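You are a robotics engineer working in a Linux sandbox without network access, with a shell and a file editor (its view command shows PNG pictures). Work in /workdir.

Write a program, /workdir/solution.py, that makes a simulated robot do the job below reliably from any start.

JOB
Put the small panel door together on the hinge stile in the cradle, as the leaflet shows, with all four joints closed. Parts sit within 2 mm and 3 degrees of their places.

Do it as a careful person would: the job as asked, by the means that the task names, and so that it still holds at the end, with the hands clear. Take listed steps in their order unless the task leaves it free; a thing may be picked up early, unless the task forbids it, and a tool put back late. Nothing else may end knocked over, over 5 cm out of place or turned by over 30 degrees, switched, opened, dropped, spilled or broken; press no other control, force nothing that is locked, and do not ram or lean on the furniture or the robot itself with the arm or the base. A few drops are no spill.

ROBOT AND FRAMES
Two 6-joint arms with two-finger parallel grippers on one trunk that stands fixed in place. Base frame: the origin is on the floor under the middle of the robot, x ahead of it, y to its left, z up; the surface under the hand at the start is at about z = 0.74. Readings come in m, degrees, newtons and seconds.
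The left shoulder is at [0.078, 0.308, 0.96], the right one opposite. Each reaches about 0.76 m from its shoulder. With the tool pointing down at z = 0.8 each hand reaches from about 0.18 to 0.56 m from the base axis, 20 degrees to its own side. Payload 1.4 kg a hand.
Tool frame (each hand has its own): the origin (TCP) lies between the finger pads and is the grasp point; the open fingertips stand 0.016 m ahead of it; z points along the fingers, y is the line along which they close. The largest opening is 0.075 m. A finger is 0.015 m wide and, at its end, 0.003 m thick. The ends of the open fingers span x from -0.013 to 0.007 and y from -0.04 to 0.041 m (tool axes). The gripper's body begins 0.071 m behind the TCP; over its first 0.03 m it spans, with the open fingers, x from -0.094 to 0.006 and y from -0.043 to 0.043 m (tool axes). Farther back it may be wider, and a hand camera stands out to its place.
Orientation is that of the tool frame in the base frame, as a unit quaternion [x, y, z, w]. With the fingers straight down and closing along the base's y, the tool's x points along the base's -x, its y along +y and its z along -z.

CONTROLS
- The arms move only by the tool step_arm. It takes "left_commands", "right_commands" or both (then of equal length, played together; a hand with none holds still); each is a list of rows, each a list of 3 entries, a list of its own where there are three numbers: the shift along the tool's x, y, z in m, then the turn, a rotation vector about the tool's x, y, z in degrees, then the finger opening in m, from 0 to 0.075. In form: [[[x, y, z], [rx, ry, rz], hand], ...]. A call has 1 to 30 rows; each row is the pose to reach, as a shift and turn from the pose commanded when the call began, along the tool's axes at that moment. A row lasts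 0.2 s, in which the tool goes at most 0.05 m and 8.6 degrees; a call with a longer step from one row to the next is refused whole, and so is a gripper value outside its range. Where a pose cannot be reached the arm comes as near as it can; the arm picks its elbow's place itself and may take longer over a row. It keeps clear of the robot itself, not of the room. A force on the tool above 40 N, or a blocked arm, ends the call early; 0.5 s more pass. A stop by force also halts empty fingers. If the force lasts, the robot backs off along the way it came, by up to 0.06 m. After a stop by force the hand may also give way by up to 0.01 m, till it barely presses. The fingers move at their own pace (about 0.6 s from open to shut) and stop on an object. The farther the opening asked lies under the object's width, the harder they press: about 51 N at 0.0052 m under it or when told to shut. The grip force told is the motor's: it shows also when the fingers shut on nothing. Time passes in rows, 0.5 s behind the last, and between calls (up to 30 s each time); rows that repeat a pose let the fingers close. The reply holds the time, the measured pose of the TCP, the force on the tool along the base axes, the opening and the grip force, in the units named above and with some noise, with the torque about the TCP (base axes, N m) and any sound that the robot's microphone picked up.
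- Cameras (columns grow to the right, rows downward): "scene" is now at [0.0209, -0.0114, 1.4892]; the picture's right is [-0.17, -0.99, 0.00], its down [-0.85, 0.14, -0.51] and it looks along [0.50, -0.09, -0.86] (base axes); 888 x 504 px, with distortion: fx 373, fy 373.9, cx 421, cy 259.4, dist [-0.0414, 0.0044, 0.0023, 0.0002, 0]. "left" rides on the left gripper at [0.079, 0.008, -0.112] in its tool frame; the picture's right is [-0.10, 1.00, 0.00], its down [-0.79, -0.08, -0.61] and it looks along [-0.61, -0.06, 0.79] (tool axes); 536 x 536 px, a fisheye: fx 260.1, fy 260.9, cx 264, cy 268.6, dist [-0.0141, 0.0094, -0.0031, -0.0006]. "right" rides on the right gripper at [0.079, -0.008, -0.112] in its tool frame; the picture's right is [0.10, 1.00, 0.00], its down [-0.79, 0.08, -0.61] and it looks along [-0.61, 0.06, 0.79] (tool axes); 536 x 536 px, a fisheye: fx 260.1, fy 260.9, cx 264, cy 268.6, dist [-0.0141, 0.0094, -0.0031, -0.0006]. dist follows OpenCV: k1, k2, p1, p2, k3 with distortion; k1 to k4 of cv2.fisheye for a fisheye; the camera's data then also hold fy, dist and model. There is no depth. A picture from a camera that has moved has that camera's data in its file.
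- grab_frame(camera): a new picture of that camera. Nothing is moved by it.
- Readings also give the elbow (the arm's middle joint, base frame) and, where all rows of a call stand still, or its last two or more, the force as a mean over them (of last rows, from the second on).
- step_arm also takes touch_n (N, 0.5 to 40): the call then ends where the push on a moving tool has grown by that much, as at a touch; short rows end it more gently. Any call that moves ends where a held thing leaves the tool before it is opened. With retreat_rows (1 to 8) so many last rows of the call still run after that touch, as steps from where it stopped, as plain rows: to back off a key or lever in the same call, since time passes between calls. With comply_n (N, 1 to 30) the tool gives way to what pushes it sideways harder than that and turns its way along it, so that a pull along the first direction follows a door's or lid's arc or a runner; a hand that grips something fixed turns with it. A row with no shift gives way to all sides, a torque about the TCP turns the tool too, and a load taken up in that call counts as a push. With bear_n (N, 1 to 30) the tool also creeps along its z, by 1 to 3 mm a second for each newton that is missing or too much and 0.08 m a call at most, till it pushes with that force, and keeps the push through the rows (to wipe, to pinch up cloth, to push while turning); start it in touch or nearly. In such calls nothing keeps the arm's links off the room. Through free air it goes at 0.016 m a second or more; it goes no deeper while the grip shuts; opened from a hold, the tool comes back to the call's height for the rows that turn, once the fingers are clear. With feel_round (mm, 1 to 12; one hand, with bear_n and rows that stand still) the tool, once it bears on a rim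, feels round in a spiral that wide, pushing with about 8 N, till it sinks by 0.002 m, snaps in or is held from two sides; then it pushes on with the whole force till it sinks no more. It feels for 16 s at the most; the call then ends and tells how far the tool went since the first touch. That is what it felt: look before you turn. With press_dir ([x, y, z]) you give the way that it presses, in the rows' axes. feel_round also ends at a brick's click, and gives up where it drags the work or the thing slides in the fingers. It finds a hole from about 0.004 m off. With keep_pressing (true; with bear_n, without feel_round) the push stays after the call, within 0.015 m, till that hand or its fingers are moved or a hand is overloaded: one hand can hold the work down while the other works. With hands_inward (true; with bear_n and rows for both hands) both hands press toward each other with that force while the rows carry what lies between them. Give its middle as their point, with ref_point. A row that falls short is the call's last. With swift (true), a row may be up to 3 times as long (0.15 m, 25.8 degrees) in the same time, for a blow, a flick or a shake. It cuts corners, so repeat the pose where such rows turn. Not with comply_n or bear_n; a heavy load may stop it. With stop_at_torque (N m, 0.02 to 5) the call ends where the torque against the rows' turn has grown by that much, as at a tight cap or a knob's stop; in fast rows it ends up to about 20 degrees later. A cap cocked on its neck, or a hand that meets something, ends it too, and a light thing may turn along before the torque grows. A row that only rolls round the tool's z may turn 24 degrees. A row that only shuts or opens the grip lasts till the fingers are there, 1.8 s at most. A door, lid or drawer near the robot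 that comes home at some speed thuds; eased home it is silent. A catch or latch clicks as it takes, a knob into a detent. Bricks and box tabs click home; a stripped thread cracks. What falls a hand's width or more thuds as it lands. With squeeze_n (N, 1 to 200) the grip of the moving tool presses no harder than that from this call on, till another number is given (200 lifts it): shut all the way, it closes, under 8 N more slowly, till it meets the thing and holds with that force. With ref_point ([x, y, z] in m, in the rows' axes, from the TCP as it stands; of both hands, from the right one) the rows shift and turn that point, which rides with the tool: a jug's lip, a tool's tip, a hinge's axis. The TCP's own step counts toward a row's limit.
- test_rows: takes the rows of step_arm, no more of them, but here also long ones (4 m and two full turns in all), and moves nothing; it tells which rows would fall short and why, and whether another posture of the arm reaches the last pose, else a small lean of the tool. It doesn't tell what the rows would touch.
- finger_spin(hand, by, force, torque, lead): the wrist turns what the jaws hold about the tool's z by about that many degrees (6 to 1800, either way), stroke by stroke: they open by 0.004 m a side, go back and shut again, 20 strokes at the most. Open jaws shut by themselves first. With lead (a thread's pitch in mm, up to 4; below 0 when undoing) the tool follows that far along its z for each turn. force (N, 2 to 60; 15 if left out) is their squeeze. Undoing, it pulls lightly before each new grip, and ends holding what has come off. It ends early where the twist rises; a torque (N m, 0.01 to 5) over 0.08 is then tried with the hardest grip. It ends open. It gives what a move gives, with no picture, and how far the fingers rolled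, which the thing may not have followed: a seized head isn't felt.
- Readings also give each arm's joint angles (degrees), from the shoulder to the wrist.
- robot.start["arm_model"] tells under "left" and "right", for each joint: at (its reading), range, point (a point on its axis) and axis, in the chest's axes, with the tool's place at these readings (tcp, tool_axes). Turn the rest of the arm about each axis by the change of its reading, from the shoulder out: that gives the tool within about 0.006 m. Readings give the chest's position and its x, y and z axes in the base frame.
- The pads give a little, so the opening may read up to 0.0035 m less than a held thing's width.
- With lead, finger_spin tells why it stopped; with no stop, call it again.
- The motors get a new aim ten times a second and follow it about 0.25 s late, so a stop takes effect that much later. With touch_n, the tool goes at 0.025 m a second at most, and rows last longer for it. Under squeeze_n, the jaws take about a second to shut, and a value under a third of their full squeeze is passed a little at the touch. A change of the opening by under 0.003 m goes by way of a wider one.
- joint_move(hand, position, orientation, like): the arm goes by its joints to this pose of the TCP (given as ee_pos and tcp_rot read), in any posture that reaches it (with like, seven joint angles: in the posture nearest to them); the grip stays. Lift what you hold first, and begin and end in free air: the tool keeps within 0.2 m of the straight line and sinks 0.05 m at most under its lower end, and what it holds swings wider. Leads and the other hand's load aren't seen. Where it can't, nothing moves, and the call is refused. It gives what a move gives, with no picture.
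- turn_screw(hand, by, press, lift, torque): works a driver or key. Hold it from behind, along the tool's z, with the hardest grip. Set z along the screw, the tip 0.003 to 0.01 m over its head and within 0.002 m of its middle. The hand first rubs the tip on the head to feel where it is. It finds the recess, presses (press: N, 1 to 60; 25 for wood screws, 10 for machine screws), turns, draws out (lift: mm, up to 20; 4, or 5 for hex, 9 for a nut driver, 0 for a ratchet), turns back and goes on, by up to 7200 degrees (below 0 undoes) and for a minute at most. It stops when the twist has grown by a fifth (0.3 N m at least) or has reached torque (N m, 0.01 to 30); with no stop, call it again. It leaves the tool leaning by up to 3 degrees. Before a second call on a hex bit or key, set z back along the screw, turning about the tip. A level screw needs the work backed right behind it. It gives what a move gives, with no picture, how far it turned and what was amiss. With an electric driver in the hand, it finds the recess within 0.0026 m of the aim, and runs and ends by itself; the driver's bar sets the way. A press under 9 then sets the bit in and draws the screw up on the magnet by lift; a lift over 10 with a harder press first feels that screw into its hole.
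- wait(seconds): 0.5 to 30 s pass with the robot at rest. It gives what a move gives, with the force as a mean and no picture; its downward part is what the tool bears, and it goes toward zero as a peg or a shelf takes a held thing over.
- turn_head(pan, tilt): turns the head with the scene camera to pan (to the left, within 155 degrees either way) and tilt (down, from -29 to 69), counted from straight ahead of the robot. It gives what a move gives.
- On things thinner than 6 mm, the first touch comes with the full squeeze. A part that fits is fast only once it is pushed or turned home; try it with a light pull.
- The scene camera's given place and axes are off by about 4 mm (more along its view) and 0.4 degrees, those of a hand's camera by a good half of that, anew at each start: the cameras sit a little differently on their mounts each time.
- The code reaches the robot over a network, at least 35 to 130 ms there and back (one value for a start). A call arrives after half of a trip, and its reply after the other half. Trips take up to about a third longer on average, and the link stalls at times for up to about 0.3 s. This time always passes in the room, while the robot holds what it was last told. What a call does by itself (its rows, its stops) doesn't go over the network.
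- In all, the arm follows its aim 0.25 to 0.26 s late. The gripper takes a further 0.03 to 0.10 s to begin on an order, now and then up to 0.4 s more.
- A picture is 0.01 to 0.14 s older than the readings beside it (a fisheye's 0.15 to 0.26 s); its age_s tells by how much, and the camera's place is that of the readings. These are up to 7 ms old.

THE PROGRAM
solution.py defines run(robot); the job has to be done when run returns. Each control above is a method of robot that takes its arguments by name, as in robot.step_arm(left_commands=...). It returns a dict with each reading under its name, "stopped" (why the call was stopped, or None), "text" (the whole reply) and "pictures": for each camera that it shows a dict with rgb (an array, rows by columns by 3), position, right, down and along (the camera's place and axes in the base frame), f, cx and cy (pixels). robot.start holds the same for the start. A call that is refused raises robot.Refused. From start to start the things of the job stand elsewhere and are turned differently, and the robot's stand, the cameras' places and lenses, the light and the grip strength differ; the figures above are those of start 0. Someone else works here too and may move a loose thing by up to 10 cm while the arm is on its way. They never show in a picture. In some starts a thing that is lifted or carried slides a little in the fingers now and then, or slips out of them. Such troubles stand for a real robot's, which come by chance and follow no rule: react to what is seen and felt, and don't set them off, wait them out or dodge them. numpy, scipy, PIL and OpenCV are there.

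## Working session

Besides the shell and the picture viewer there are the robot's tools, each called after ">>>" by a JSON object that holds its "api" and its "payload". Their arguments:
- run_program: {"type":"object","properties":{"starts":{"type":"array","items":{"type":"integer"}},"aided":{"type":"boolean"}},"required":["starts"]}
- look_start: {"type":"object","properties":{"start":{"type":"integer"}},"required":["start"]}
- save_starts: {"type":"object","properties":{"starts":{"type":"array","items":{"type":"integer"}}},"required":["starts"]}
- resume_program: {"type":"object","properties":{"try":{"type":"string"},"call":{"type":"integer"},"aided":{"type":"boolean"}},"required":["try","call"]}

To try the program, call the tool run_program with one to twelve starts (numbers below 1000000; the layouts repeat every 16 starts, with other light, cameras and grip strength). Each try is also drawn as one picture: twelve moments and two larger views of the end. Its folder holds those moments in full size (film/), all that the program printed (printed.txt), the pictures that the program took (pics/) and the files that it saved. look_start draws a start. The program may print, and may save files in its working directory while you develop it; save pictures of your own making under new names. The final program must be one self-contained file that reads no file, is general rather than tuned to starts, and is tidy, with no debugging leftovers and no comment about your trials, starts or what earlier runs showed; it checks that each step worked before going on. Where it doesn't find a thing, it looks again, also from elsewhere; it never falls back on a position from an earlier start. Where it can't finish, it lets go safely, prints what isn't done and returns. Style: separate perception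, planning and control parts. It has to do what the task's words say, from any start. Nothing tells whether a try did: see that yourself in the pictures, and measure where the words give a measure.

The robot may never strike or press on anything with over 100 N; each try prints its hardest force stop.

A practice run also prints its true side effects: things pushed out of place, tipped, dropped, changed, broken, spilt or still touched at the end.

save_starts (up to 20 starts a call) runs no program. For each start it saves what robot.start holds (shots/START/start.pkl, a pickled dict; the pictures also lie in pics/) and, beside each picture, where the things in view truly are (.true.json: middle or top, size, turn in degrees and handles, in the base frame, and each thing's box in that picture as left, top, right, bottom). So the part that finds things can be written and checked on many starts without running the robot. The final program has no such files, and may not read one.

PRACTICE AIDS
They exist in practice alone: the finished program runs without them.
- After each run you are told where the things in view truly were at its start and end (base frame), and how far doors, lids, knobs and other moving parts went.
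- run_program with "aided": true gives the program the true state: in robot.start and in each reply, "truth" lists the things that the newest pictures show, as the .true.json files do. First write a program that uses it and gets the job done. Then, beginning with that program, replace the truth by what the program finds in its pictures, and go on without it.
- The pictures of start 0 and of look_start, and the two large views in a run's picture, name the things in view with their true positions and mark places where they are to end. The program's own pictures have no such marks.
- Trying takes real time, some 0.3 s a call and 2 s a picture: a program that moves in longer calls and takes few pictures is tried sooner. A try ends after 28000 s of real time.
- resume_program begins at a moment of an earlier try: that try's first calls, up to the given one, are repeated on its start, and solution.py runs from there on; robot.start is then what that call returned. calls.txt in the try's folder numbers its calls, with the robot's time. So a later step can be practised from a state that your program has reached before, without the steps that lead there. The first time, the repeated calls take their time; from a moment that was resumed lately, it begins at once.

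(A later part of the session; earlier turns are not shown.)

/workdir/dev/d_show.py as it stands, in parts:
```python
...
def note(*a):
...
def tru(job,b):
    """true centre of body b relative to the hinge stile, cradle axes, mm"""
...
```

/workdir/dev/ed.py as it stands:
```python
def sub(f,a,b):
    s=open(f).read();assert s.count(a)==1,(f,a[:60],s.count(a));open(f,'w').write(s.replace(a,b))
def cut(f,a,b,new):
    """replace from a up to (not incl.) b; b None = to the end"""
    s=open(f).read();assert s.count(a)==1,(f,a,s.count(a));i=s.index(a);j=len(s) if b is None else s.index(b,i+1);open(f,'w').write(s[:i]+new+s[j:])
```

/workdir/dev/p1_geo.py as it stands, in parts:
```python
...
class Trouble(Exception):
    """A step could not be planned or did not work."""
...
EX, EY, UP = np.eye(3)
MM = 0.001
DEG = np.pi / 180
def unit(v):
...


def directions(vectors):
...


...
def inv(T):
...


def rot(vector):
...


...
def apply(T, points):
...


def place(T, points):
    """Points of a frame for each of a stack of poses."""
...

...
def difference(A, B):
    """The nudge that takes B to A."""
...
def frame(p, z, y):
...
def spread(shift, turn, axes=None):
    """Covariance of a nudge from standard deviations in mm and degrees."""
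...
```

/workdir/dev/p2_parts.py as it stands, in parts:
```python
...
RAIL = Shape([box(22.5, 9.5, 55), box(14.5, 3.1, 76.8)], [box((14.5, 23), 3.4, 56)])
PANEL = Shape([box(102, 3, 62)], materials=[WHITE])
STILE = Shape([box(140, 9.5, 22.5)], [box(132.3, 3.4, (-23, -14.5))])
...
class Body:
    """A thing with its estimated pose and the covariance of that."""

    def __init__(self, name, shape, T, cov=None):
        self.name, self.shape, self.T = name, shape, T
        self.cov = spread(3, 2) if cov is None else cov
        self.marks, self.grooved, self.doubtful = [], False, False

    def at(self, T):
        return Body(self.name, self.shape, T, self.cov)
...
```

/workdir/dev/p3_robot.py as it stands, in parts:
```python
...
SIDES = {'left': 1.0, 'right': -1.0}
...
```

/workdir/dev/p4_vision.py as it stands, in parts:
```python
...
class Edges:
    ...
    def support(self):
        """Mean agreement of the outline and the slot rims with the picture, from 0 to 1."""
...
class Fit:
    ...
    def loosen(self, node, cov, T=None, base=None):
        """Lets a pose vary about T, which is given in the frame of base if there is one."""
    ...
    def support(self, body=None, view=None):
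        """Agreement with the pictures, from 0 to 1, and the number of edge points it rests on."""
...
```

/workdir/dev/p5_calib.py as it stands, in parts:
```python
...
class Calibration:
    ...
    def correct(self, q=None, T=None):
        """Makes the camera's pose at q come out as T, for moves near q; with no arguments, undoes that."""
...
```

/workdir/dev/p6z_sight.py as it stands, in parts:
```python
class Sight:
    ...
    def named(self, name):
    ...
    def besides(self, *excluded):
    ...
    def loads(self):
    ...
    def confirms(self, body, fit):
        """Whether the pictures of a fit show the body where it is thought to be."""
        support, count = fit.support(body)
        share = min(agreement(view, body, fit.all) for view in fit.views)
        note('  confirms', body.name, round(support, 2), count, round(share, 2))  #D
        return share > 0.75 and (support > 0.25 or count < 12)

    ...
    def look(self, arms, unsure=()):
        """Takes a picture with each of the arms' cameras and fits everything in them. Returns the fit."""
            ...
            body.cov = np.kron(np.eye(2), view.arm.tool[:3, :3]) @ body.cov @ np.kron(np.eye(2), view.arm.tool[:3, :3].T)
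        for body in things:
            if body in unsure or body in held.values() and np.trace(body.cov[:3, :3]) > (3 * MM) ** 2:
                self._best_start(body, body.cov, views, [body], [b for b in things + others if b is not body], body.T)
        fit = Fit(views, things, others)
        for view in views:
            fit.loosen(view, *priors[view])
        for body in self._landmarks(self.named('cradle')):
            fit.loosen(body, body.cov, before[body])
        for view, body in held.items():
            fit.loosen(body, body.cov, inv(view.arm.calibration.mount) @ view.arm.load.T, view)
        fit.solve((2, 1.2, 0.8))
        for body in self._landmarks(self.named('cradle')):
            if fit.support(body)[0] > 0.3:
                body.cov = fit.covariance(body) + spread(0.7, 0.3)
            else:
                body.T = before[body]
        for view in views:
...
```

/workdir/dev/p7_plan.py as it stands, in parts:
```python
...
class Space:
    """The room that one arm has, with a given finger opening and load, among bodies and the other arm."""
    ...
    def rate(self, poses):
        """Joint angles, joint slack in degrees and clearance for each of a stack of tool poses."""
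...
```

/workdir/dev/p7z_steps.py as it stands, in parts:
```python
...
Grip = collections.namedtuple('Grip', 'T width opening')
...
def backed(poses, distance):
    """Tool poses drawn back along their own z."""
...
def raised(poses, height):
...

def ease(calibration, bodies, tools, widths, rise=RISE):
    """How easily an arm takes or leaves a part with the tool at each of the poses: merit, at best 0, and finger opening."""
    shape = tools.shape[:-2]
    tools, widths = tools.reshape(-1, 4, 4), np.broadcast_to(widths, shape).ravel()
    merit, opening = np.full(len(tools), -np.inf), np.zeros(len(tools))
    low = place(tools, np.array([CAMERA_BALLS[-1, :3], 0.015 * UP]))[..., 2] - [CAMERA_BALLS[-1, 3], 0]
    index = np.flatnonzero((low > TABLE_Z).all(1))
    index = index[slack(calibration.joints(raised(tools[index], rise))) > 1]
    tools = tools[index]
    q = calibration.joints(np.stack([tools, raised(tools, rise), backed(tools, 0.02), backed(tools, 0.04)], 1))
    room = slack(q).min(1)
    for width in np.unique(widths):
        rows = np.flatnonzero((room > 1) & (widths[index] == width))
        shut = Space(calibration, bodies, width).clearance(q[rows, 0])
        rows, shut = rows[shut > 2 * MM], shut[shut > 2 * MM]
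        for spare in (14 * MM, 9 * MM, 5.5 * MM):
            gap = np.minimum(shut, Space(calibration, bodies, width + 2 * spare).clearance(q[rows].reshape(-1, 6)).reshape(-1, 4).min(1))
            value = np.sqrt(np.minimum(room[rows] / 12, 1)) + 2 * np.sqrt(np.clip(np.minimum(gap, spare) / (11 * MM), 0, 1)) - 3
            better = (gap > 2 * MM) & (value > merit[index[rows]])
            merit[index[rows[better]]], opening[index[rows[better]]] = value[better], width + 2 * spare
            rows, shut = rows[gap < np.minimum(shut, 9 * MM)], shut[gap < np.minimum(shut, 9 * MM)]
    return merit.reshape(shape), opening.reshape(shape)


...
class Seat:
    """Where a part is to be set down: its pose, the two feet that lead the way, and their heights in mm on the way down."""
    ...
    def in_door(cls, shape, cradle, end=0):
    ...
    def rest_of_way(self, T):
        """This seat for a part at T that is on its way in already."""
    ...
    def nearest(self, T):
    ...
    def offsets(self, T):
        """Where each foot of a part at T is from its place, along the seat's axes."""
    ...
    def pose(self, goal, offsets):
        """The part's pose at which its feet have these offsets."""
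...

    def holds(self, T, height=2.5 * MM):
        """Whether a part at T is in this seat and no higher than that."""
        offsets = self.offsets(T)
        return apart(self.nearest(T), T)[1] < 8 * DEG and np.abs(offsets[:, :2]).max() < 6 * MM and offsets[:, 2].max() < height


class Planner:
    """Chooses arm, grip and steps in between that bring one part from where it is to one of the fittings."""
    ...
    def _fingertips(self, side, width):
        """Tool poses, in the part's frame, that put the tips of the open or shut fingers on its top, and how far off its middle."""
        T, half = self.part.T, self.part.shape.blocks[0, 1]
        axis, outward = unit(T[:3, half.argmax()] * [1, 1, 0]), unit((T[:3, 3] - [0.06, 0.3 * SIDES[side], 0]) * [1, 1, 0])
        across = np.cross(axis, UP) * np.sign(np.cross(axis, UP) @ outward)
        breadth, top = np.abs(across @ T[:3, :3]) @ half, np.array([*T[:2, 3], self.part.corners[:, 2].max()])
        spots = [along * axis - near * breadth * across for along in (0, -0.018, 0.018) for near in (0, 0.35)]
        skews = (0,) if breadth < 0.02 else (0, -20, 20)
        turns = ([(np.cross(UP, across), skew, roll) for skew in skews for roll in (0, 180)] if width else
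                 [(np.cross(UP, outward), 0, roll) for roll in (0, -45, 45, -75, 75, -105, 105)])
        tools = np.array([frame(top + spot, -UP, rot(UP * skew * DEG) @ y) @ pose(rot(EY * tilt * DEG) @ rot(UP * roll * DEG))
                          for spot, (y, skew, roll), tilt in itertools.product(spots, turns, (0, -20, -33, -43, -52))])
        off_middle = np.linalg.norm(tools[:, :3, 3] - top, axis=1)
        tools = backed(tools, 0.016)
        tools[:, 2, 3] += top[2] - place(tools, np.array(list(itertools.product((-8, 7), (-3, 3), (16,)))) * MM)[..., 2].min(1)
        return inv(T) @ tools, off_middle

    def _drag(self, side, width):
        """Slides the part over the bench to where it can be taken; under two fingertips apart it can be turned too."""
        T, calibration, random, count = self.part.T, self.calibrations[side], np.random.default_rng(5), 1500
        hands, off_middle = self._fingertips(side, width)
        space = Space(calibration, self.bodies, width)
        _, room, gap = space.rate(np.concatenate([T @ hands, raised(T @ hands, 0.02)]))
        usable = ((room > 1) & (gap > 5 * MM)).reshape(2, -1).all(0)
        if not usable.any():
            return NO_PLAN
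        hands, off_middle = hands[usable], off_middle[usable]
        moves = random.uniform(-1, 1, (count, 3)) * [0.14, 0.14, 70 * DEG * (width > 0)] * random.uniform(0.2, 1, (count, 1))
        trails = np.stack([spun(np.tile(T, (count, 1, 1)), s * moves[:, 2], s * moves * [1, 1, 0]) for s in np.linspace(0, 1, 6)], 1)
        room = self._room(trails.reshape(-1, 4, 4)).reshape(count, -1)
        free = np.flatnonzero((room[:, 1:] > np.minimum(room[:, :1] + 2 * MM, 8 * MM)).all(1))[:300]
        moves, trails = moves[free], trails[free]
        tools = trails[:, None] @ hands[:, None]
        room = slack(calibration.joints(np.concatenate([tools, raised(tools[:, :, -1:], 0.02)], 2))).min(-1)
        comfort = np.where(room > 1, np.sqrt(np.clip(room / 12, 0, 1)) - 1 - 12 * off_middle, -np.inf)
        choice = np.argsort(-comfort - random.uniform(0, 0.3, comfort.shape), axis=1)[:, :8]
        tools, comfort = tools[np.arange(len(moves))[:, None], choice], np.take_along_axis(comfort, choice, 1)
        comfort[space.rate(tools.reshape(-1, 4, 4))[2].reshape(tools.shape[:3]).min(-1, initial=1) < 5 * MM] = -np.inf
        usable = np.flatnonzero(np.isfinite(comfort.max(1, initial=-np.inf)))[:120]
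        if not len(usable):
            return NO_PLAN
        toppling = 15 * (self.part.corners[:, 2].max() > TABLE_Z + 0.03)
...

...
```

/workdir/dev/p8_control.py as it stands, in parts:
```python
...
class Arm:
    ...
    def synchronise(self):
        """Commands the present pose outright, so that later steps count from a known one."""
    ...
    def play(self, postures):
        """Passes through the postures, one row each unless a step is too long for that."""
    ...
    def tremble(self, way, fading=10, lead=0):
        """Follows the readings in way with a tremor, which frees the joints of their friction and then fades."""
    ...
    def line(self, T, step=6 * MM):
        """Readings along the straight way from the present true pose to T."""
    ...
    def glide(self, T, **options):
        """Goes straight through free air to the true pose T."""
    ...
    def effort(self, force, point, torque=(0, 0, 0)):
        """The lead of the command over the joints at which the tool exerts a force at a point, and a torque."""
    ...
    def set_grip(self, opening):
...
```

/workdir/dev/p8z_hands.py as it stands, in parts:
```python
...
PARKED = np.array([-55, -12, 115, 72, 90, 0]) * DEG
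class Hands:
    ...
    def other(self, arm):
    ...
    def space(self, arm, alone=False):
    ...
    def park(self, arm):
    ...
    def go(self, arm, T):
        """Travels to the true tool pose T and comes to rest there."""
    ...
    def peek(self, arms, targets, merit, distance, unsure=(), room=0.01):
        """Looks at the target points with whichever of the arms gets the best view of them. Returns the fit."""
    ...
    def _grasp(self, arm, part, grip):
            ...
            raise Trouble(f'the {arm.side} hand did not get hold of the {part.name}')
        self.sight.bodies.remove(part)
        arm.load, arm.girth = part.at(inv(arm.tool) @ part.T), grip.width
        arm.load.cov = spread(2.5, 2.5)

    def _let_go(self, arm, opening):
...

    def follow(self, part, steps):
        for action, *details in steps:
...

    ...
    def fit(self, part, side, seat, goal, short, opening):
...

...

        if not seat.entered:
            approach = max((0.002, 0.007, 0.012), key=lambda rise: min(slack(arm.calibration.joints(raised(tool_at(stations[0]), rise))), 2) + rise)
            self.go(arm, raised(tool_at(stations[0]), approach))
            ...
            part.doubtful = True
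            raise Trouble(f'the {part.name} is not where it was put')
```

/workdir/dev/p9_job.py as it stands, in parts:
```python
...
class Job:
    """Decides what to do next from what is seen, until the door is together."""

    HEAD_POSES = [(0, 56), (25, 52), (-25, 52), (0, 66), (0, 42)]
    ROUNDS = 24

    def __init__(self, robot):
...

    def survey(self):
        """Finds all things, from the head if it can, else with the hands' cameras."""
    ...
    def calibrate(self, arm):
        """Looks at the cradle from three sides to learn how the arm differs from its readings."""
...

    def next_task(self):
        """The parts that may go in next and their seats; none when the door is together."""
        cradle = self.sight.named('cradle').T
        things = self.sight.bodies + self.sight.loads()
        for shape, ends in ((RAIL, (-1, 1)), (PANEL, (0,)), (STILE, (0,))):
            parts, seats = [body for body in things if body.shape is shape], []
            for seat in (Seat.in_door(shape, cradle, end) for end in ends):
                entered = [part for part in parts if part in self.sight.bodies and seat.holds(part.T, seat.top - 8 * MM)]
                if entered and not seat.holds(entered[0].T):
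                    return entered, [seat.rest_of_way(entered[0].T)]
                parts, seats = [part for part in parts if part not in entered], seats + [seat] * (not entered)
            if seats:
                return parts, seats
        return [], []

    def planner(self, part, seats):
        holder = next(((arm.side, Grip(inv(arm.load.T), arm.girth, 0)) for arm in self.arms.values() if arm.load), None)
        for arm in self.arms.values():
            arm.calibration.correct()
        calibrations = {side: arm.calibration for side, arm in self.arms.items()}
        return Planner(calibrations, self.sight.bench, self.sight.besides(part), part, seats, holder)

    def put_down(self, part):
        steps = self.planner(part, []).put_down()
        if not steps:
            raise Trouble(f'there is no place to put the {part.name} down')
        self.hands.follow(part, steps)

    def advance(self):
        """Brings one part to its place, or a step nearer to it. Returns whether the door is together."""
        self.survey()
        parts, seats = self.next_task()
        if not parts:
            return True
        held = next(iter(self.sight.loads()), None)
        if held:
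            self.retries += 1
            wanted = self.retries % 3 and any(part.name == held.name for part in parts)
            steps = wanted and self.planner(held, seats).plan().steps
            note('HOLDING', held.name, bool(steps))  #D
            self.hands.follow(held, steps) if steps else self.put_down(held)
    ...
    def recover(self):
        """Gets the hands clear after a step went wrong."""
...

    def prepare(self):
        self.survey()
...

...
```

View /workdir/runs/015_start29/film.png

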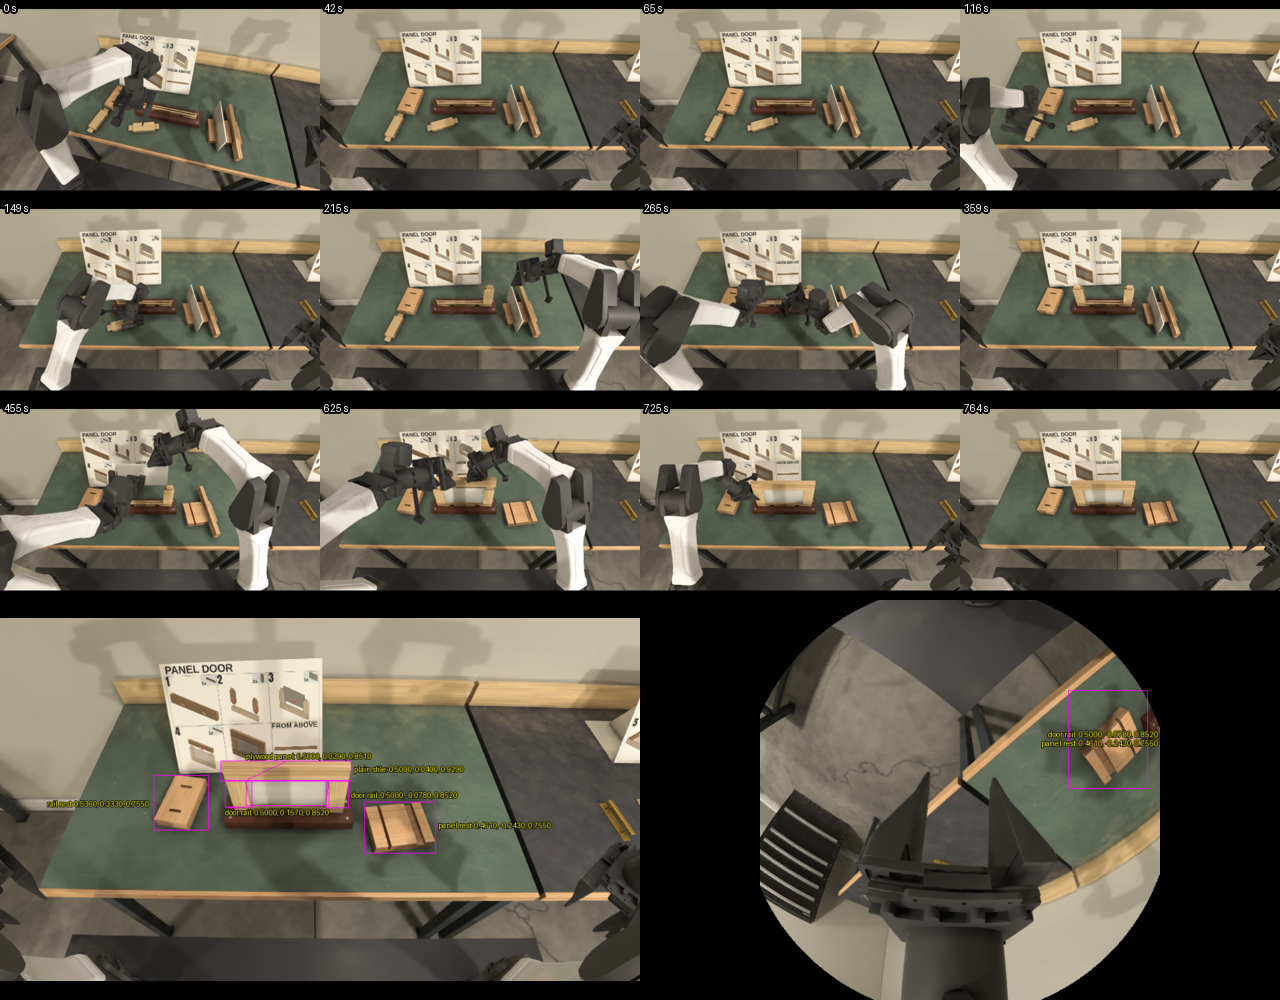

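```bash
cd /workdir/runs/015_start29; awk '/PLAN panel/{f=1} f' notes.txt | grep -v "look\|confirms\|stock\|CHECK\|station" | cut -c1-170
```

```text
[133] PLAN panel -0.7 take r w6/34 at[-38   0  58] tilt60; fit r x0.0 z[-9  0 -5] short 0
[142] before close [ 0.6  0.2  0.4  0.  -0.1 -0. ]
[143] width 0.0054
[144] STOP stopped in row 16 (right hand): the held thing left the tool; the commanded pose is now the measured one
[144] TROUBLE the panel has slipped out of the right hand
[148] discover panel rest ([0.32, 0.51, 125.0, 0.92], array([ 456.4, -244.7,  755. ]), array([-0. , -0.1, 10. ]))
[148] discover panel ([0.46, 0.73, 67.0, 1.07], array([ 439.3, -207.7,  808.3]), array([-0.,  0., 10.]))
[155] discover panel ([0.75, 0.61, 317.0, 1.22], array([ 437.4, -206.7,  810.3]), array([-0.1,  0. , 10. ]))
[155] PLAN panel -0.7 take r w6/34 at[-38   0  58] tilt60; fit r x0.0 z[-9  0 -5] short 0
[166] before close [ 0.4  0.   1.6  0.2 -0.5 -0.2]
[167] width 0.0055
[169] in hand [ 0.7  0.1 -0.   0.  -0.2  0.3] est-true [-0.1 -0.1 -1. ] tilt 2
[171]   settle [ 1.5 -4.  -7.1 -2.4 -4.5  1.7] 9.0mm 1.32 bias [ 0.2  0.7 -0.6 -0.8 -0.3 -0.7]
[174] watcher [ -76.4 -177.2   25.9] own [1.  0.1 0. ]
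[176]     feet [ 11.5   0.3 148.8  11.   -0.4 163.5] tilt [-0.   4.2 -0.2] F [ 1.6 -0.5  0.2] est-true [-0.3  1.9  1. ] tilt 5
[180]     feet [  1.9  -2.2 141.1   1.8  -1.6 144.9] tilt [0.4 1.1 0.2] F [-0.8  0.5 -1.1] est-true [0.6 1.5 1. ] tilt 1
[184]     feet [  0.2  -2.6 146.2   0.2  -1.9 147.5] tilt [-0.   0.4  0.2] F [-0.3 -0.6 -0.5] est-true [-0.2  0.8  0.9] tilt 1
[188]     feet [  1.4  -0.5 144.3   1.4  -0.3 144.3] tilt [ 0.3 -0.   0. ] F [ 0.  -0.9 -1.2] est-true [0.4 0.9 0.3] tilt 0
[190]   settle [  0.2   0.1  11.  -10.4  -1.    1.5] 4.8mm 0.24 bias [ 0.2 -3.3 -7.2 -2.  -6.2  0.6]
[192]     feet [  0.8   0.3 149.5   0.8   0.2 149.9] tilt [-0.3  0.1 -0. ] F [ 0.3  0.3 -0.4] est-true [ 0.6  0.9 -0.3] tilt 1
[195]     feet [  0.3  -1.5 129.2   0.3  -1.6 128. ] tilt [ 0.5 -0.3 -0. ] F [-0.2 -0.1 -0.8] est-true [-0.3  1.   0.6] tilt 0
[198]     feet [ -0.2  -1.3 119.7  -0.3  -0.9 124.3] tilt [0.2 1.3 0.1] F [ 2.9 -0.3  0.4] est-true [-0.7  1.1  2. ] tilt 2
[201]     feet [ -3.1  -2.2 118.9  -3.1  -0.7 123.1] tilt [-0.3  1.2  0.4] F [ 0.6 -0.4  0.1] est-true [0.6 1.3 1. ] tilt 2
[202]   jiggled 0 [ -1.1  -1.5 117.6  -1.1  -1.  121.1]
[205]     feet [ -4.3  -0.2 119.3  -4.3   2.3 122.7] tilt [-0.8  0.9  0.7] F [-1.4 -0.1 -0.2] est-true [0.7 1.2 1. ] tilt 2
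[206]   jiggled 1 [  7.3  -1.   95.4   7.   -4.2 106.2]
[209]     feet [ -0.7  -0.3 105.8  -1.   -1.4 115.7] tilt [ 0.7  2.8 -0.3] F [-0.5  0.  -2. ] est-true [-0.9  2.   0.7] tilt 3
[212]     feet [ -0.2  -0.3 106.8  -0.2   0.1 109.3] tilt [-0.3  0.7  0.1] F [ 0.4 -0.1 -1.2] est-true [-0.   1.6  1.1] tilt 1
[215]     feet [ 0.2  0.2 60.5  0.2  1.1 60.7] tilt [-0.4  0.   0.2] F [ 1.7  0.6 -1. ] est-true [1.1 1.2 0.6] tilt 1
[218]     feet [-0.3  0.1 13.3 -0.3 -0.3 13.1] tilt [-0.2 -0.  -0.1] F [ 0.3  1.4 -1.3] est-true [-0.2  0.7  1.2] tilt 1
[221]     feet [-1.4  0.6  0.8 -1.4  0.1 -0.7] tilt [-0.1 -0.4 -0.2] F [ 0.5 -0.3  0. ] est-true [0.  1.3 1.1] tilt 1
[226] placed [-0.  0.  0.  0.  0.  0.] est-true [1. 0. 1.] tilt 0
[226] TROUBLE the panel is not where it was put
[232] PLAN stile -0.4 take r w19/47 at[-28   0  19] tilt53; fit r x0.0 z[-8  0 -6] short 0
[243] before close [ 1.  -0.3  1.  -0.1 -0.4  0.1]
[244] width 0.0182
[246] in hand [-2.6 -0.4 -2.1 -1.3 -1.3  1.2] est-true [ 1.1 -3.6  4.5] tilt 178
[251] watcher [-115.8 -212.8  121.4] own [1.  0.1 0. ]
[253]     feet [ 1.1 -1.5 25.1  0.4 -0.5 42.6] tilt [-0.7  4.3  0.3] F [-0.5 -0.2 -0.6] est-true [0.1 0.7 1.3] tilt 175
[254]   settle [-0.4 -4.5 -2.8 -3.8 -7.9  0.1] 7.7mm 1.34 bias [ 0.  -3.1  0.9 -0.9  2.6  0.9]
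[255]   settle [-0.2 -1.8 -4.3  0.6 -3.8 -1.2] 4.7mm 0.74 bias [-0.1 -6.7 -0.5 -4.  -3.7  1. ]
[257]     feet [ 2.1  0.  22.2  2.1 -1.4 24.6] tilt [ 0.5  0.6 -0.3] F [ 0.5  0.  -1. ] est-true [0.9 0.5 0.9] tilt 179
[261]     feet [ 0.8  1.8 27.1  0.8  1.1 27.7] tilt [-0.3  0.1 -0.2] F [-0.4  0.9 -1. ] est-true [0.8 1.3 0.9] tilt 179
[265]     feet [-0.7 -0.4 32.7 -0.7  0.3 31.4] tilt [-0.3 -0.3  0.2] F [ 0.1 -0.9 -1.3] est-true [1.4 1.8 0.6] tilt 179
[268]     feet [ 0.4  1.4 22.9  0.3  0.5 28.2] tilt [ 0.2  1.3 -0.2] F [-2.7 -0.6 -1.2] est-true [0.8 2.  1. ] tilt 178
[271]     feet [-0.5  1.  15.9 -0.6  0.3 23.8] tilt [ 0.1  1.9 -0.2] F [ 0.2  0.8 -0.7] est-true [0.7 1.7 1.4] tilt 178
[274]     feet [-1.4  0.4 21.3 -1.4  0.4 23.6] tilt [-0.8  0.6 -0. ] F [-0.2  0.5 -0.4] est-true [1.4 1.1 0.9] tilt 179
[275]   jiggled 0 [ 2.1  1.2  8.9  2.  -0.1 15.4]
[278]     feet [ 1.   2.6 10.5  0.9  1.  12.5] tilt [ 0.5  0.5 -0.4] F [ 0.3  0.6 -0.3] est-true [0.8 1.  1. ] tilt 179
[281]     feet [ 1.   1.8  3.2  0.9 -0.2  4.8] tilt [ 0.1  0.4 -0.5] F [-0.5  0.6 -0.4] est-true [ 0.8  1.8 -0.5] tilt 180
[284]     feet [0.7 1.5 1.6 0.7 0.4 1.1] tilt [-0.  -0.1 -0.3] F [ 0.2 -0.2 -1.6] est-true [0.7 1.9 0.9] tilt 179
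[287]   settle [ 0.1  2.6  0.5  6.5  5.7 -0.6] 4.8mm 1.07 bias [ 0.2 -3.4 -1.9 -9.7 -5.9  1.3]
[289] placed [0.9 0.8 0.8 0.9 0.3 0.6] est-true [0.9 0.6 1.2] tilt 180
[292] PLAN rail 2 -0.2 take l w19/47 at[-11   0  -9] tilt30; lay [0.5 0.2]
[305] before close [-1.1  0.5 -1.5  0.2  0.2  0. ]
[306] width 0.0181
[308] in hand [ 0.  0.  0. -0.  0. -0.] est-true [0.4 3.4 2.6] tilt 180
[311] watcher [ 114.8 -123.1   74.1] own [-0.2 -1.   0. ]
[313]     feet [ 0.2 -0.1  2.3  0.2 -0.1  2.3] tilt [-0.1 -0.4  0.8] F [-0.1  0.2  0.4] est-true [0.1 1.  2.3] tilt 180
[316]     feet [-0.1  0.1  2.2 -0.1  0.1  2.2] tilt [ 0.  -0.1  0.3] F [ 0.6 -0.3  0.5] est-true [0.3 0.9 2.2] tilt 180
[321] placed [-0.   0.4  0.9 -0.   0.4  0.9] est-true [0.5 1.2 0.9] tilt 180
```

```bash
cd /workdir/runs/015_start29; grep "^\[226\]\|^\[148\]\|^\[14[5-7]\]\|^\[232\]\|^\[292\]" notes.txt | cut -c1-220; python - <<'E'
import cv2,numpy as np,glob
a=[cv2.imread(f) for f in sorted(glob.glob('fit226_*.jpg'))]
cv2.imwrite('/tmp/a.jpg',cv2.resize(np.hstack([x[:800,:] for x in a]),None,fx=.7,fy=.7,interpolation=cv2.INTER_AREA))
import json
print({t['tilt'] for f in glob.glob('/workdir/shots/*/pics/000_scene.true.json') for t in json.load(open(f))['things'] if t['name']=='plain stile'})
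E
cd ../015_start34;  grep "PLAN\|TROUB\|placed\|jiggled" notes.txt | cut -c1-170
```

```text
[148] stock panel rest:0.64 stile:1.00 rail rest:1.00 rail 1:1.00 rail 2:1.00
[148] discover panel rest ([0.32, 0.51, 125.0, 0.92], array([ 456.4, -244.7,  755. ]), array([-0. , -0.1, 10. ]))
[148] discover panel ([0.46, 0.73, 67.0, 1.07], array([ 439.3, -207.7,  808.3]), array([-0.,  0., 10.]))
[226] look ['r', 'l'] ['[-0.5  0.9  0.4 -0.  -0.1 -0.1]', '[-0.5 -0.8  0.1 -0.1 -0.1  0.2]'] ce:0.44/93 se:0.74/22 rt:0.85/32 r1:0.52/212 r2:0.47/72 pl:0.25/64
[226]   confirms panel 0.25 64 1.0
[226] placed [-0.  0.  0.  0.  0.  0.] est-true [1. 0. 1.] tilt 0
[226] TROUBLE the panel is not where it was put
[232] stock stile:1.00 rail rest:1.00 rail 1:1.00 rail 2:1.00 panel rest:1.00 panel:1.00
[232] PLAN stile -0.4 take r w19/47 at[-28   0  19] tilt53; fit r x0.0 z[-8  0 -6] short 0
[292] stock rail rest:1.00 rail 1:1.00 rail 2:1.00 panel rest:1.00 panel:1.00 stile:1.00
[292] PLAN rail 2 -0.2 take l w19/47 at[-11   0  -9] tilt30; lay [0.5 0.2]
{180}
[41] PLAN rail 1 -0.5 take l w45/73 at[ 0 11 31] tilt0; fit l x0.1 z[ 0 10  0] short 0
[81]   jiggled 0 [-3.  -1.3 14.8 -3.  -1.3 14.8]
[85]   jiggled 1 [-1.3 -1.1 15.3 -1.3 -1.1 15.3]
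[92]   jiggled 0 [-1.1 -0.3  7.  -1.1 -0.3  7. ]
[103] placed [0.4 0.2 0.  0.4 0.2 0. ] est-true [1.  1.4 0. ] tilt 0
[107] PLAN rail 2 -0.6 take r w45/73 at[  0 -14   1] tilt8; fit r x-0.1 z[ 0 10 -1] short 0
[147] placed [0.1 0.3 0.8 0.1 0.3 0.8] est-true [ 0.7 -0.1  0.7] tilt 180
[151] PLAN panel -0.5 take r w6/34 at[-38   0  50] tilt52; fit r x0.0 z[-8  0 -6] short 0
[202] placed [ 0.   0.3 -0.5  0.  -0.3 -0.4] est-true [-1.   0.   0.6] tilt 0
[205] PLAN stile -0.3 take r w19/47 at[-29   0  18] tilt60; fit r x0.0 z[-9  0 -5] short 0
[240]   jiggled 0 [ 3.7 -0.8  8.6  3.4 -2.1 21.2]
[257] placed [0.8 0.1 0.7 0.8 0.6 0.5] est-true [0.8 0.3 1.1] tilt 180
```

View /tmp/a.jpg

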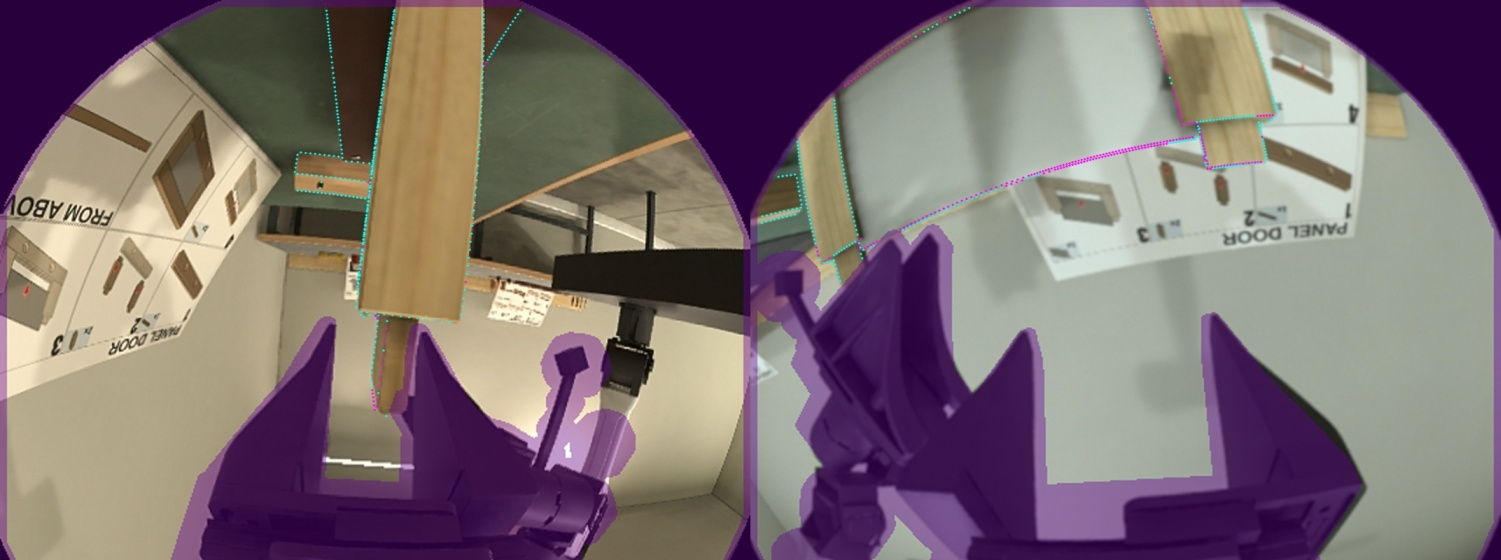

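```bash
cd /workdir/dev; cat > e.py <<'E'
from ed import *
sub('p2_parts.py',"self.marks, self.grooved, self.doubtful = [], False, False","self.marks, self.grooved, self.doubtful, self.anchor = [], False, False, None")
sub('p2_parts.py','"""A thing with its estimated pose and the covariance of that."""','"""A thing with its estimated pose and the covariance of that; a seated part is anchored to its place."""')
sub('p6z_sight.py',"            fit.loosen(body, body.cov, before[body])\n","            fit.loosen(body, *(body.anchor if body.anchor and body not in unsure else (body.cov, before[body])))\n")
sub('p6z_sight.py',"(support > 0.25 or count < 12)","(support > (0.1 if body.shape is PANEL else 0.25) or count < 12)")
sub('p8z_hands.py',"max((0.002, 0.007, 0.012), key","max((0.002, 0.007, 0.012, 0.018, 0.025), key")
sub('p8z_hands.py',"""            raise Trouble(f'the {part.name} is not where it was put')
""","""            raise Trouble(f'the {part.name} is not where it was put')
        part.anchor = (spread([1, 1, 0.6], [1, 1, 0.7], goal), goal) if seat.snug and seat.holds(part.T) else None

    def press(self, side, T, force):
        \"\"\"Pushes straight down with the shut fingertips, which touch at the tool pose T.\"\"\"
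        arm = self.arms[side]
        self.park(self.other(arm))
        arm.set_grip(0)
        self.go(arm, raised(T, 0.025))
        self.sight.look([arm])
        arm.glide(raised(T, 4 * MM))
        way, tips = arm.line(T), apply(T, 0.016 * UP)
        for share in (0.3, 0.65, 1, 0.5, 0):
            arm.tremble(way, 3, arm.effort(-share * force * UP, tips))
            note('  press', share, difference(arm.tool, T)[:3] / MM, arm.force)  #D
            way = way[-1:]
        arm.tremble(arm.line(raised(T, 0.025)), 0)
""")
sub('p8z_hands.py',"        self.sight.bodies.remove(part)\n        arm.load, arm.girth =","        self.sight.bodies.remove(part)\n        part.anchor = None\n        arm.load, arm.girth =")
sub('p7z_steps.py',"def holds(self, T, height=2.5 * MM)","def holds(self, T, height=3.5 * MM)")
sub('p7z_steps.py',"def ease(calibration",'''def touching(spot, y, roll, tilt):
    """The tool's pose with its fingertips on a level face at the spot, tilted about y and rolled by so many degrees."""
    T = backed(frame(spot, -UP, y) @ pose(rot(EY * tilt * DEG) @ rot(UP * roll * DEG)), 0.016)
    return raised(T, spot[2] - apply(T, np.array(list(itertools.product((-8, 7), (-3, 3), (16,)))) * MM)[:, 2].min())


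def pressing(calibrations, bodies, spot):
    """The side and the tool pose with which the spot is best pressed from above."""
    options = []
    for side, calibration in calibrations.items():
        across = np.cross(UP, spot - [0.06, 0.3 * SIDES[side], 0])
        tools = np.array([touching(spot, across, roll, tilt) for roll in (0, -45, 45) for tilt in range(0, -71, -7)])
        _, room, gap = Space(calibration, bodies, 0).rate(np.concatenate([raised(tools, 0.008), raised(tools, 0.03)]))
        room, gap = room.reshape(2, -1).min(0), gap.reshape(2, -1).min(0)
        merit = np.where((room > 2) & (gap > 3 * MM), np.minimum(room, 10) / 40 - tools[:, 2, 2], -np.inf)
        options.append((merit.max(), side, tools[merit.argmax()]))
    merit, side, T = max(options, key=lambda option: option[0])
    if not np.isfinite(merit):
        raise Trouble('no hand reaches the spot to press on')
    return side, T


def ease(calibration''')
cut('p7z_steps.py',"        tools = np.array([frame(top + spot, -UP","    def _drag",'''        choices = list(itertools.product(spots, turns, (0, -20, -33, -43, -52)))
        tools = np.array([touching(top + spot, rot(UP * skew * DEG) @ y, roll, tilt) for spot, (y, skew, roll), tilt in choices])
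        return inv(T) @ tools, np.array([np.linalg.norm(choice[0]) for choice in choices])

''')
cut('p9_job.py',"    def next_task(self)","    def put_down",'''    def next_task(self):
        """The parts that may go in next and their seats; none when all are in the door."""
        cradle, task = self.sight.named('cradle').T, ([], [])
        for shape, ends in ((STILE, (0,)), (PANEL, (0,)), (RAIL, (-1, 1))):
            loose, seats = [body for body in self.sight.bodies + self.sight.loads() if body.shape is shape], []
            entered = {}
            for seat in (Seat.in_door(shape, cradle, end) for end in ends):
                part = next((part for part in loose if part in self.sight.bodies and seat.holds(part.T, seat.top - 8 * MM)), None)
                if part:
                    loose.remove(part)
                    entered[part] = seat
                else:
                    seats.append(seat)
            proud = [part for part, seat in entered.items() if shape is not STILE and not seat.holds(part.T)]
            if proud and not self.sight.loads():
                return proud[:1], [entered[proud[0]].rest_of_way(proud[0].T)]
            if seats:
                task = loose, seats
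            if shape is not RAIL and entered:
                break
        return task

    def calibrations(self):
        for arm in self.arms.values():
            arm.calibration.correct()
        return {side: arm.calibration for side, arm in self.arms.items()}

    def planner(self, part, seats):
        holder = next(((arm.side, Grip(inv(arm.load.T), arm.girth, 0)) for arm in self.arms.values() if arm.load), None)
        return Planner(self.calibrations(), self.sight.bench, self.sight.besides(part), part, seats, holder)

    def close_joints(self):
        """Measures how high each end of the plain stile stands over its place, and presses it home where it is proud."""
        stile, cradle = self.sight.named('stile'), self.sight.named('cradle')
        seat, middle = Seat.in_door(STILE, cradle.T), apply(cradle.T, 0.06 * UP)
        targets, front = apply(cradle.T, list(itertools.product((-0.14, 0.14), [-0.01], (-0.02, 0.15)))), unit(0.35 * UP - cradle.T[:3, 1])
        for force in (8, 12, 16, 20, 0):
            stile.cov = spread([1.5, 1.5, 3], 1.2)
            fit = self.hands.peek(self.arms.values(), targets, lambda eyes: 5 * directions(eyes - middle) @ front, (0.18, 0.26), [stile])
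            heights = seat.offsets(stile.T)[:, 2]
            note('JOINTS', heights / MM, fit.support(stile), tru(self.hands, stile))  #D
            if not self.sight.confirms(stile, fit):
                stile.doubtful = True
                raise Trouble('the stile is not seen on top of the door')
            if heights.max() < self.CLOSED:
                return
            if force:
                spot = apply(stile.T @ inv(seat.nearest(stile.T)) @ seat.home, [0.09 * (2 * heights.argmax() - 1), 0, 0.0225])
                self.hands.press(*pressing(self.calibrations(), self.sight.bodies, spot), force)
        raise Trouble(f'a joint is still open by {heights.max() / MM:.1f} mm')

''')
sub('p9_job.py',"""        if not parts:
            return True
""","""        if not parts:
            self.close_joints()
            return True
""")
sub('p9_job.py',"    ROUNDS = 24\n","    ROUNDS, SETBACKS = 40, 14\n    CLOSED = 1.3 * MM\n")
cut('p9_job.py',"    def prepare(self)",None,'''    def attempt(self):
        """Works on until the door is together or too much has gone wrong. Returns whether it is together."""
        setbacks = 0
        for _ in range(self.ROUNDS):
            try:
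                if self.advance():
                    return True
            except (Trouble, self.robot.Refused) as trouble:
                note('TROUBLE', trouble)  #D
                print(f'Setback: {trouble}.')
                self.recover()
                setbacks += 1
                if setbacks > 4: return False  #D
                if setbacks > self.SETBACKS:
                    break
        return False

    def retire(self):
        """Leaves whatever is still in a hand on the bench, and takes the hands away."""
        for load in self.sight.loads():
            try:
                self.put_down(load)
            except (Trouble, self.robot.Refused):
                self.recover()
        for arm in self.arms.values():
            with contextlib.suppress(Trouble, self.robot.Refused):
                if arm.load:
                    self.hands.set_down_here(arm)
                self.hands.park(arm)

    def left_undone(self):
        if not self.sight.named('cradle'):
            return 'the cradle was not found, so nothing is fitted'
        seats = [Seat.in_door(shape, self.sight.named('cradle').T, end) for shape, end in ((RAIL, -1), (RAIL, 1), (PANEL, 0), (STILE, 0))]
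        loose = [name for name in ('rail 1', 'rail 2', 'panel', 'stile')
                 if not (part := self.sight.named(name)) or not any(seat.holds(part.T) for seat in seats)]
        return f'not in place: {", ".join(loose)}' if loose else 'the joints were not seen to be closed'

    def work(self):
        for arm in self.arms.values():
            arm.synchronise()
            with contextlib.suppress(Trouble, self.robot.Refused):
                arm.play([PARKED])
        done = self.attempt()
        self.retire()
        print('The door is together and its joints are closed.' if done else f'The door is not finished; {self.left_undone()}.')


def run(robot):
    Job(robot).work()
''')
sub('p9_job.py',"""        self.survey()
        parts, seats = self.next_task()
""","""        self.survey()
        for arm in reversed(self.arms.values()):
            if len(arm.calibration.postures) < 2 and not self.sight.loads():
                self.calibrate(arm)
        parts, seats = self.next_task()
""")
sub('p8z_hands.py',"    def follow(self",'''    def set_down_here(self, arm):
        """Lowers the held part straight onto whatever is under it and lets go."""
        drops = np.array([raised(arm.tool, -drop) for drop in np.arange(0, 0.3, 3 * MM)])
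        q, room, gap = self.space(arm).rate(drops)
        way = q[:max(1, np.cumprod((room > 0) & (gap > min(gap[0], 0) - MM)).sum())]
        arm.tremble(way, 2)
        self._let_go(arm, arm.girth + 0.02)

    def follow(self''')
E
python e.py; ./build.sh dev
```

```text
2308 ../solution.py
```

>>> {"api": "run_program", "payload": {"starts": [48,49,50,51,52,53,54,55], "aided": true}}

```text
start 48: the program ran to its end; ended at 553 s after 161 calls; force stops 0; side effects: none; picture: runs/016_start48/film.png
truly, at the start (base frame, m): door rail middle [0.655, 0.076, 0.749], turned 155.0 degrees; door rail middle [0.364, 0.401, 0.749], turned 28.0 degrees; plywood panel middle [0.542, -0.384, 0.81], turned -14.0 degrees; plain stile middle [0.523, -0.462, 0.78], turned -14.0 degrees; rail rest middle [0.471, 0.221, 0.755], turned -114.0 degrees; hinge stile middle [0.5, -0.11, 0.774], turned -90.0 degrees; panel rest middle [0.533, -0.423, 0.755], turned -14.0 degrees
truly, at the end (base frame, m): door rail middle [0.604, 0.158, 0.749], turned 162.0 degrees; door rail middle [0.364, 0.401, 0.749], turned 28.0 degrees; plywood panel middle [0.542, -0.384, 0.81], turned -14.0 degrees; plain stile middle [0.523, -0.462, 0.78], turned -14.0 degrees; panel rest middle [0.533, -0.423, 0.755], turned -14.0 degrees; rail rest middle [0.471, 0.221, 0.755], turned -114.0 degrees
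Setback: the rail 2 is not where it was.
Setback: the rail 2 is not where it was.
Setback: the rail 2 is not where it was.
Setback: the rail 2 is not where it was.
Setback: the rail 2 is not where it was.
The door is not finished; not in place: rail 1, rail 2, panel, stile.
calls 161 cpu 110

start 49: the program ran to its end; ended at 2264 s after 725 calls; force stops 0; side effects: none; picture: runs/016_start49/film.png
truly, at the start (base frame, m): door rail middle [0.545, 0.22, 0.782], turned -16.0 degrees; door rail middle [0.438, 0.007, 0.749], turned -20.0 degrees; plywood panel middle [0.544, -0.199, 0.81], turned -6.0 degrees; plain stile middle [0.535, -0.278, 0.78], turned -6.0 degrees; panel rest middle [0.54, -0.238, 0.755], turned -6.0 degrees; rail rest middle [0.54, 0.33, 0.755], turned -90.0 degrees; hinge stile middle [0.55, 0.039, 0.774], turned -90.0 degrees
truly, at the end (base frame, m): door rail middle [0.626, 0.032, 0.749], turned -5.0 degrees; door rail middle [0.55, 0.157, 0.852], turned -90.0 degrees; plywood panel middle [0.544, -0.199, 0.81], turned -6.0 degrees; plain stile middle [0.535, -0.278, 0.78], turned -6.0 degrees; rail rest middle [0.54, 0.33, 0.755], turned -90.0 degrees
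Setback: the rail 1 is not where it was.
Setback: the rail 1 has slipped out of the left hand.
Setback: the rail 1 does not go in.
Setback: the rail 2 has slipped out of the left hand.
The door is not finished; not in place: rail 2, panel, stile.
calls 725 cpu 389

start 50: the program ran to its end; ended at 453 s after 157 calls; force stops 0; side effects: none; picture: runs/016_start50/film.png
truly, at the start (base frame, m): door rail middle [0.385, -0.033, 0.749], turned -155.0 degrees; door rail middle [0.383, 0.143, 0.749], turned 64.0 degrees; plywood panel middle [0.507, -0.312, 0.81], turned -5.0 degrees; plain stile middle [0.5, -0.392, 0.78], turned -5.0 degrees; hinge stile middle [0.5, -0.06, 0.774], turned -90.0 degrees; rail rest middle [0.49, 0.23, 0.755], turned -90.0 degrees; panel rest middle [0.504, -0.352, 0.755], turned -5.0 degrees
truly, at the end (base frame, m): door rail middle [0.5, 0.058, 0.852], turned -90.0 degrees; door rail middle [0.5, -0.177, 0.852], turned 90.0 degrees; plywood panel middle [0.507, -0.312, 0.81], turned -5.0 degrees; plain stile middle [0.5, -0.392, 0.78], turned -5.0 degrees; panel rest middle [0.504, -0.352, 0.755], turned -5.0 degrees
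Setback: no clear way for the right arm.
Setback: no clear way for the right arm.
Setback: no clear way for the right arm.
Setback: no clear way for the right arm.
Setback: no clear way for the right arm.
The door is not finished; not in place: panel, stile.
calls 157 cpu 153

start 51: the program ran to its end; ended at 617 s after 217 calls; force stops 0; side effects: none; picture: runs/016_start51/film.png
truly, at the start (base frame, m): door rail middle [0.444, 0.265, 0.749], turned 42.0 degrees; door rail middle [0.618, 0.142, 0.817], turned 143.0 degrees; plywood panel middle [0.482, -0.287, 0.81], turned 7.0 degrees; plain stile middle [0.493, -0.366, 0.78], turned 7.0 degrees; hinge stile middle [0.55, -0.01, 0.774], turned -90.0 degrees; panel rest middle [0.488, -0.326, 0.755], turned 7.0 degrees; rail rest middle [0.577, 0.269, 0.755], turned -91.0 degrees
truly, at the end (base frame, m): door rail middle [0.55, -0.127, 0.852], turned 90.0 degrees; door rail middle [0.55, 0.108, 0.852], turned -91.0 degrees; plywood panel middle [0.482, -0.287, 0.81], turned 7.0 degrees; plain stile middle [0.493, -0.366, 0.78], turned 7.0 degrees; panel rest middle [0.488, -0.326, 0.755], turned 7.0 degrees
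Setback: no clear way for the right arm.
Setback: no clear way for the right arm.
Setback: no clear way for the right arm.
Setback: no clear way for the right arm.
Setback: no clear way for the right arm.
The door is not finished; not in place: panel, stile.
calls 217 cpu 176

start 52: the program ran to its end; ended at 1291 s after 501 calls; force stops 0; side effects: none; picture: runs/016_start52/film.png
truly, at the start (base frame, m): door rail middle [0.68, -0.057, 0.749], turned -164.0 degrees; door rail middle [0.556, 0.144, 0.749], turned -101.0 degrees; plywood panel middle [0.516, -0.326, 0.81], turned -14.0 degrees; plain stile middle [0.496, -0.403, 0.78], turned -14.0 degrees; rail rest middle [0.54, 0.23, 0.755], turned -90.0 degrees; panel rest middle [0.506, -0.364, 0.755], turned -14.0 degrees
truly, at the end (base frame, m): door rail middle [0.55, -0.178, 0.852], turned 90.0 degrees; door rail middle [0.55, 0.057, 0.852], turned -90.0 degrees; plywood panel middle [0.55, -0.062, 0.851], turned -90.0 degrees; plain stile middle [0.55, -0.061, 0.929], turned 90.0 degrees; panel rest middle [0.506, -0.364, 0.755], turned -15.0 degrees
Setback: the left arm cannot reach.
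Setback: the panel does not go in.
The door is together and its joints are closed.
calls 501 cpu 213

start 53: the program ran to its end; ended at 550 s after 207 calls; force stops 0; side effects: none; picture: runs/016_start53/film.png
truly, at the start (base frame, m): door rail middle [0.48, 0.299, 0.749], turned 85.0 degrees; door rail middle [0.34, 0.187, 0.749], turned 172.0 degrees; plywood panel middle [0.584, -0.18, 0.81], turned -10.0 degrees; plain stile middle [0.571, -0.259, 0.78], turned -10.0 degrees; hinge stile middle [0.5, 0.09, 0.774], turned -90.0 degrees; rail rest middle [0.49, 0.38, 0.755], turned -90.0 degrees; panel rest middle [0.578, -0.22, 0.755], turned -10.0 degrees
truly, at the end (base frame, m): door rail middle [0.5, -0.028, 0.852], turned 90.0 degrees; door rail middle [0.5, 0.207, 0.852], turned -90.0 degrees; plywood panel middle [0.568, -0.18, 0.81], turned -10.0 degrees; plain stile middle [0.571, -0.259, 0.78], turned -10.0 degrees; rail rest middle [0.49, 0.38, 0.755], turned -90.0 degrees
Setback: the rail 1 has slipped out of the left hand.
Setback: the panel has slipped out of the right hand.
Setback: no clear way for the right arm.
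Setback: no clear way for the right arm.
Setback: no clear way for the right arm.
The door is not finished; not in place: panel, stile.
calls 207 cpu 149

start 54: the program ran to its end; ended at 563 s after 214 calls; force stops 0; side effects: door rail1 is still touched; door stile0 is still touched; picture: runs/016_start54/film.png
truly, at the start (base frame, m): door rail middle [0.528, 0.238, 0.749], turned -75.0 degrees; door rail middle [0.507, 0.254, 0.77], turned 9.0 degrees; plywood panel middle [0.492, -0.222, 0.81], turned 5.0 degrees; plain stile middle [0.498, -0.302, 0.78], turned 5.0 degrees; panel rest middle [0.495, -0.262, 0.755], turned 5.0 degrees; hinge stile middle [0.55, 0.039, 0.774], turned -90.0 degrees; rail rest middle [0.55, 0.38, 0.755], turned -81.0 degrees
truly, at the end (base frame, m): door rail middle [0.55, 0.157, 0.852], turned -90.0 degrees; door rail middle [0.446, -0.066, 0.794], turned -67.0 degrees; plywood panel middle [0.492, -0.222, 0.81], turned 5.0 degrees; plain stile middle [0.498, -0.302, 0.78], turned 5.0 degrees; hinge stile middle [0.55, 0.039, 0.774], turned -90.0 degrees; panel rest middle [0.495, -0.262, 0.755], turned 5.0 degrees; leaflet middle [0.871, 0.063, 0.873], turned -90.0 degrees; rail rest middle [0.55, 0.38, 0.755], turned -81.0 degrees
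Setback: the rail 2 has slipped out of the left hand.
Setback: no clear way for the right arm.
Setback: no clear way for the right arm.
Setback: no clear way for the right arm.
Setback: there is no place to put the rail 2 down.
The door is not finished; not in place: rail 2, panel, stile.
calls 214 cpu 137

start 55: the program ran to its end; ended at 1842 s after 593 calls; force stops 0; side effects: none; picture: runs/016_start55/film.png
truly, at the start (base frame, m): door rail middle [0.382, 0.115, 0.749], turned 53.0 degrees; door rail middle [0.661, 0.22, 0.749], turned 169.0 degrees; plywood panel middle [0.453, -0.293, 0.81], turned -24.0 degrees; plain stile middle [0.421, -0.367, 0.78], turned -24.0 degrees; panel rest middle [0.437, -0.33, 0.755], turned -24.0 degrees; hinge stile middle [0.5, -0.06, 0.774], turned -90.0 degrees; rail rest middle [0.49, 0.23, 0.755], turned -90.0 degrees
truly, at the end (base frame, m): door rail middle [0.5, -0.178, 0.852], turned 90.0 degrees; door rail middle [0.5, 0.057, 0.852], turned -90.0 degrees; plywood panel middle [0.453, -0.293, 0.81], turned -24.0 degrees; plain stile middle [0.421, -0.367, 0.78], turned -24.0 degrees; panel rest middle [0.437, -0.33, 0.755], turned -24.0 degrees
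Setback: the left arm is held back.
Setback: no clear way for the left arm.
Setback: no clear way for the left arm.
Setback: no clear way for the left arm.
Setback: no clear way for the left arm.
The door is not finished; not in place: panel, stile.
calls 593 cpu 410
```

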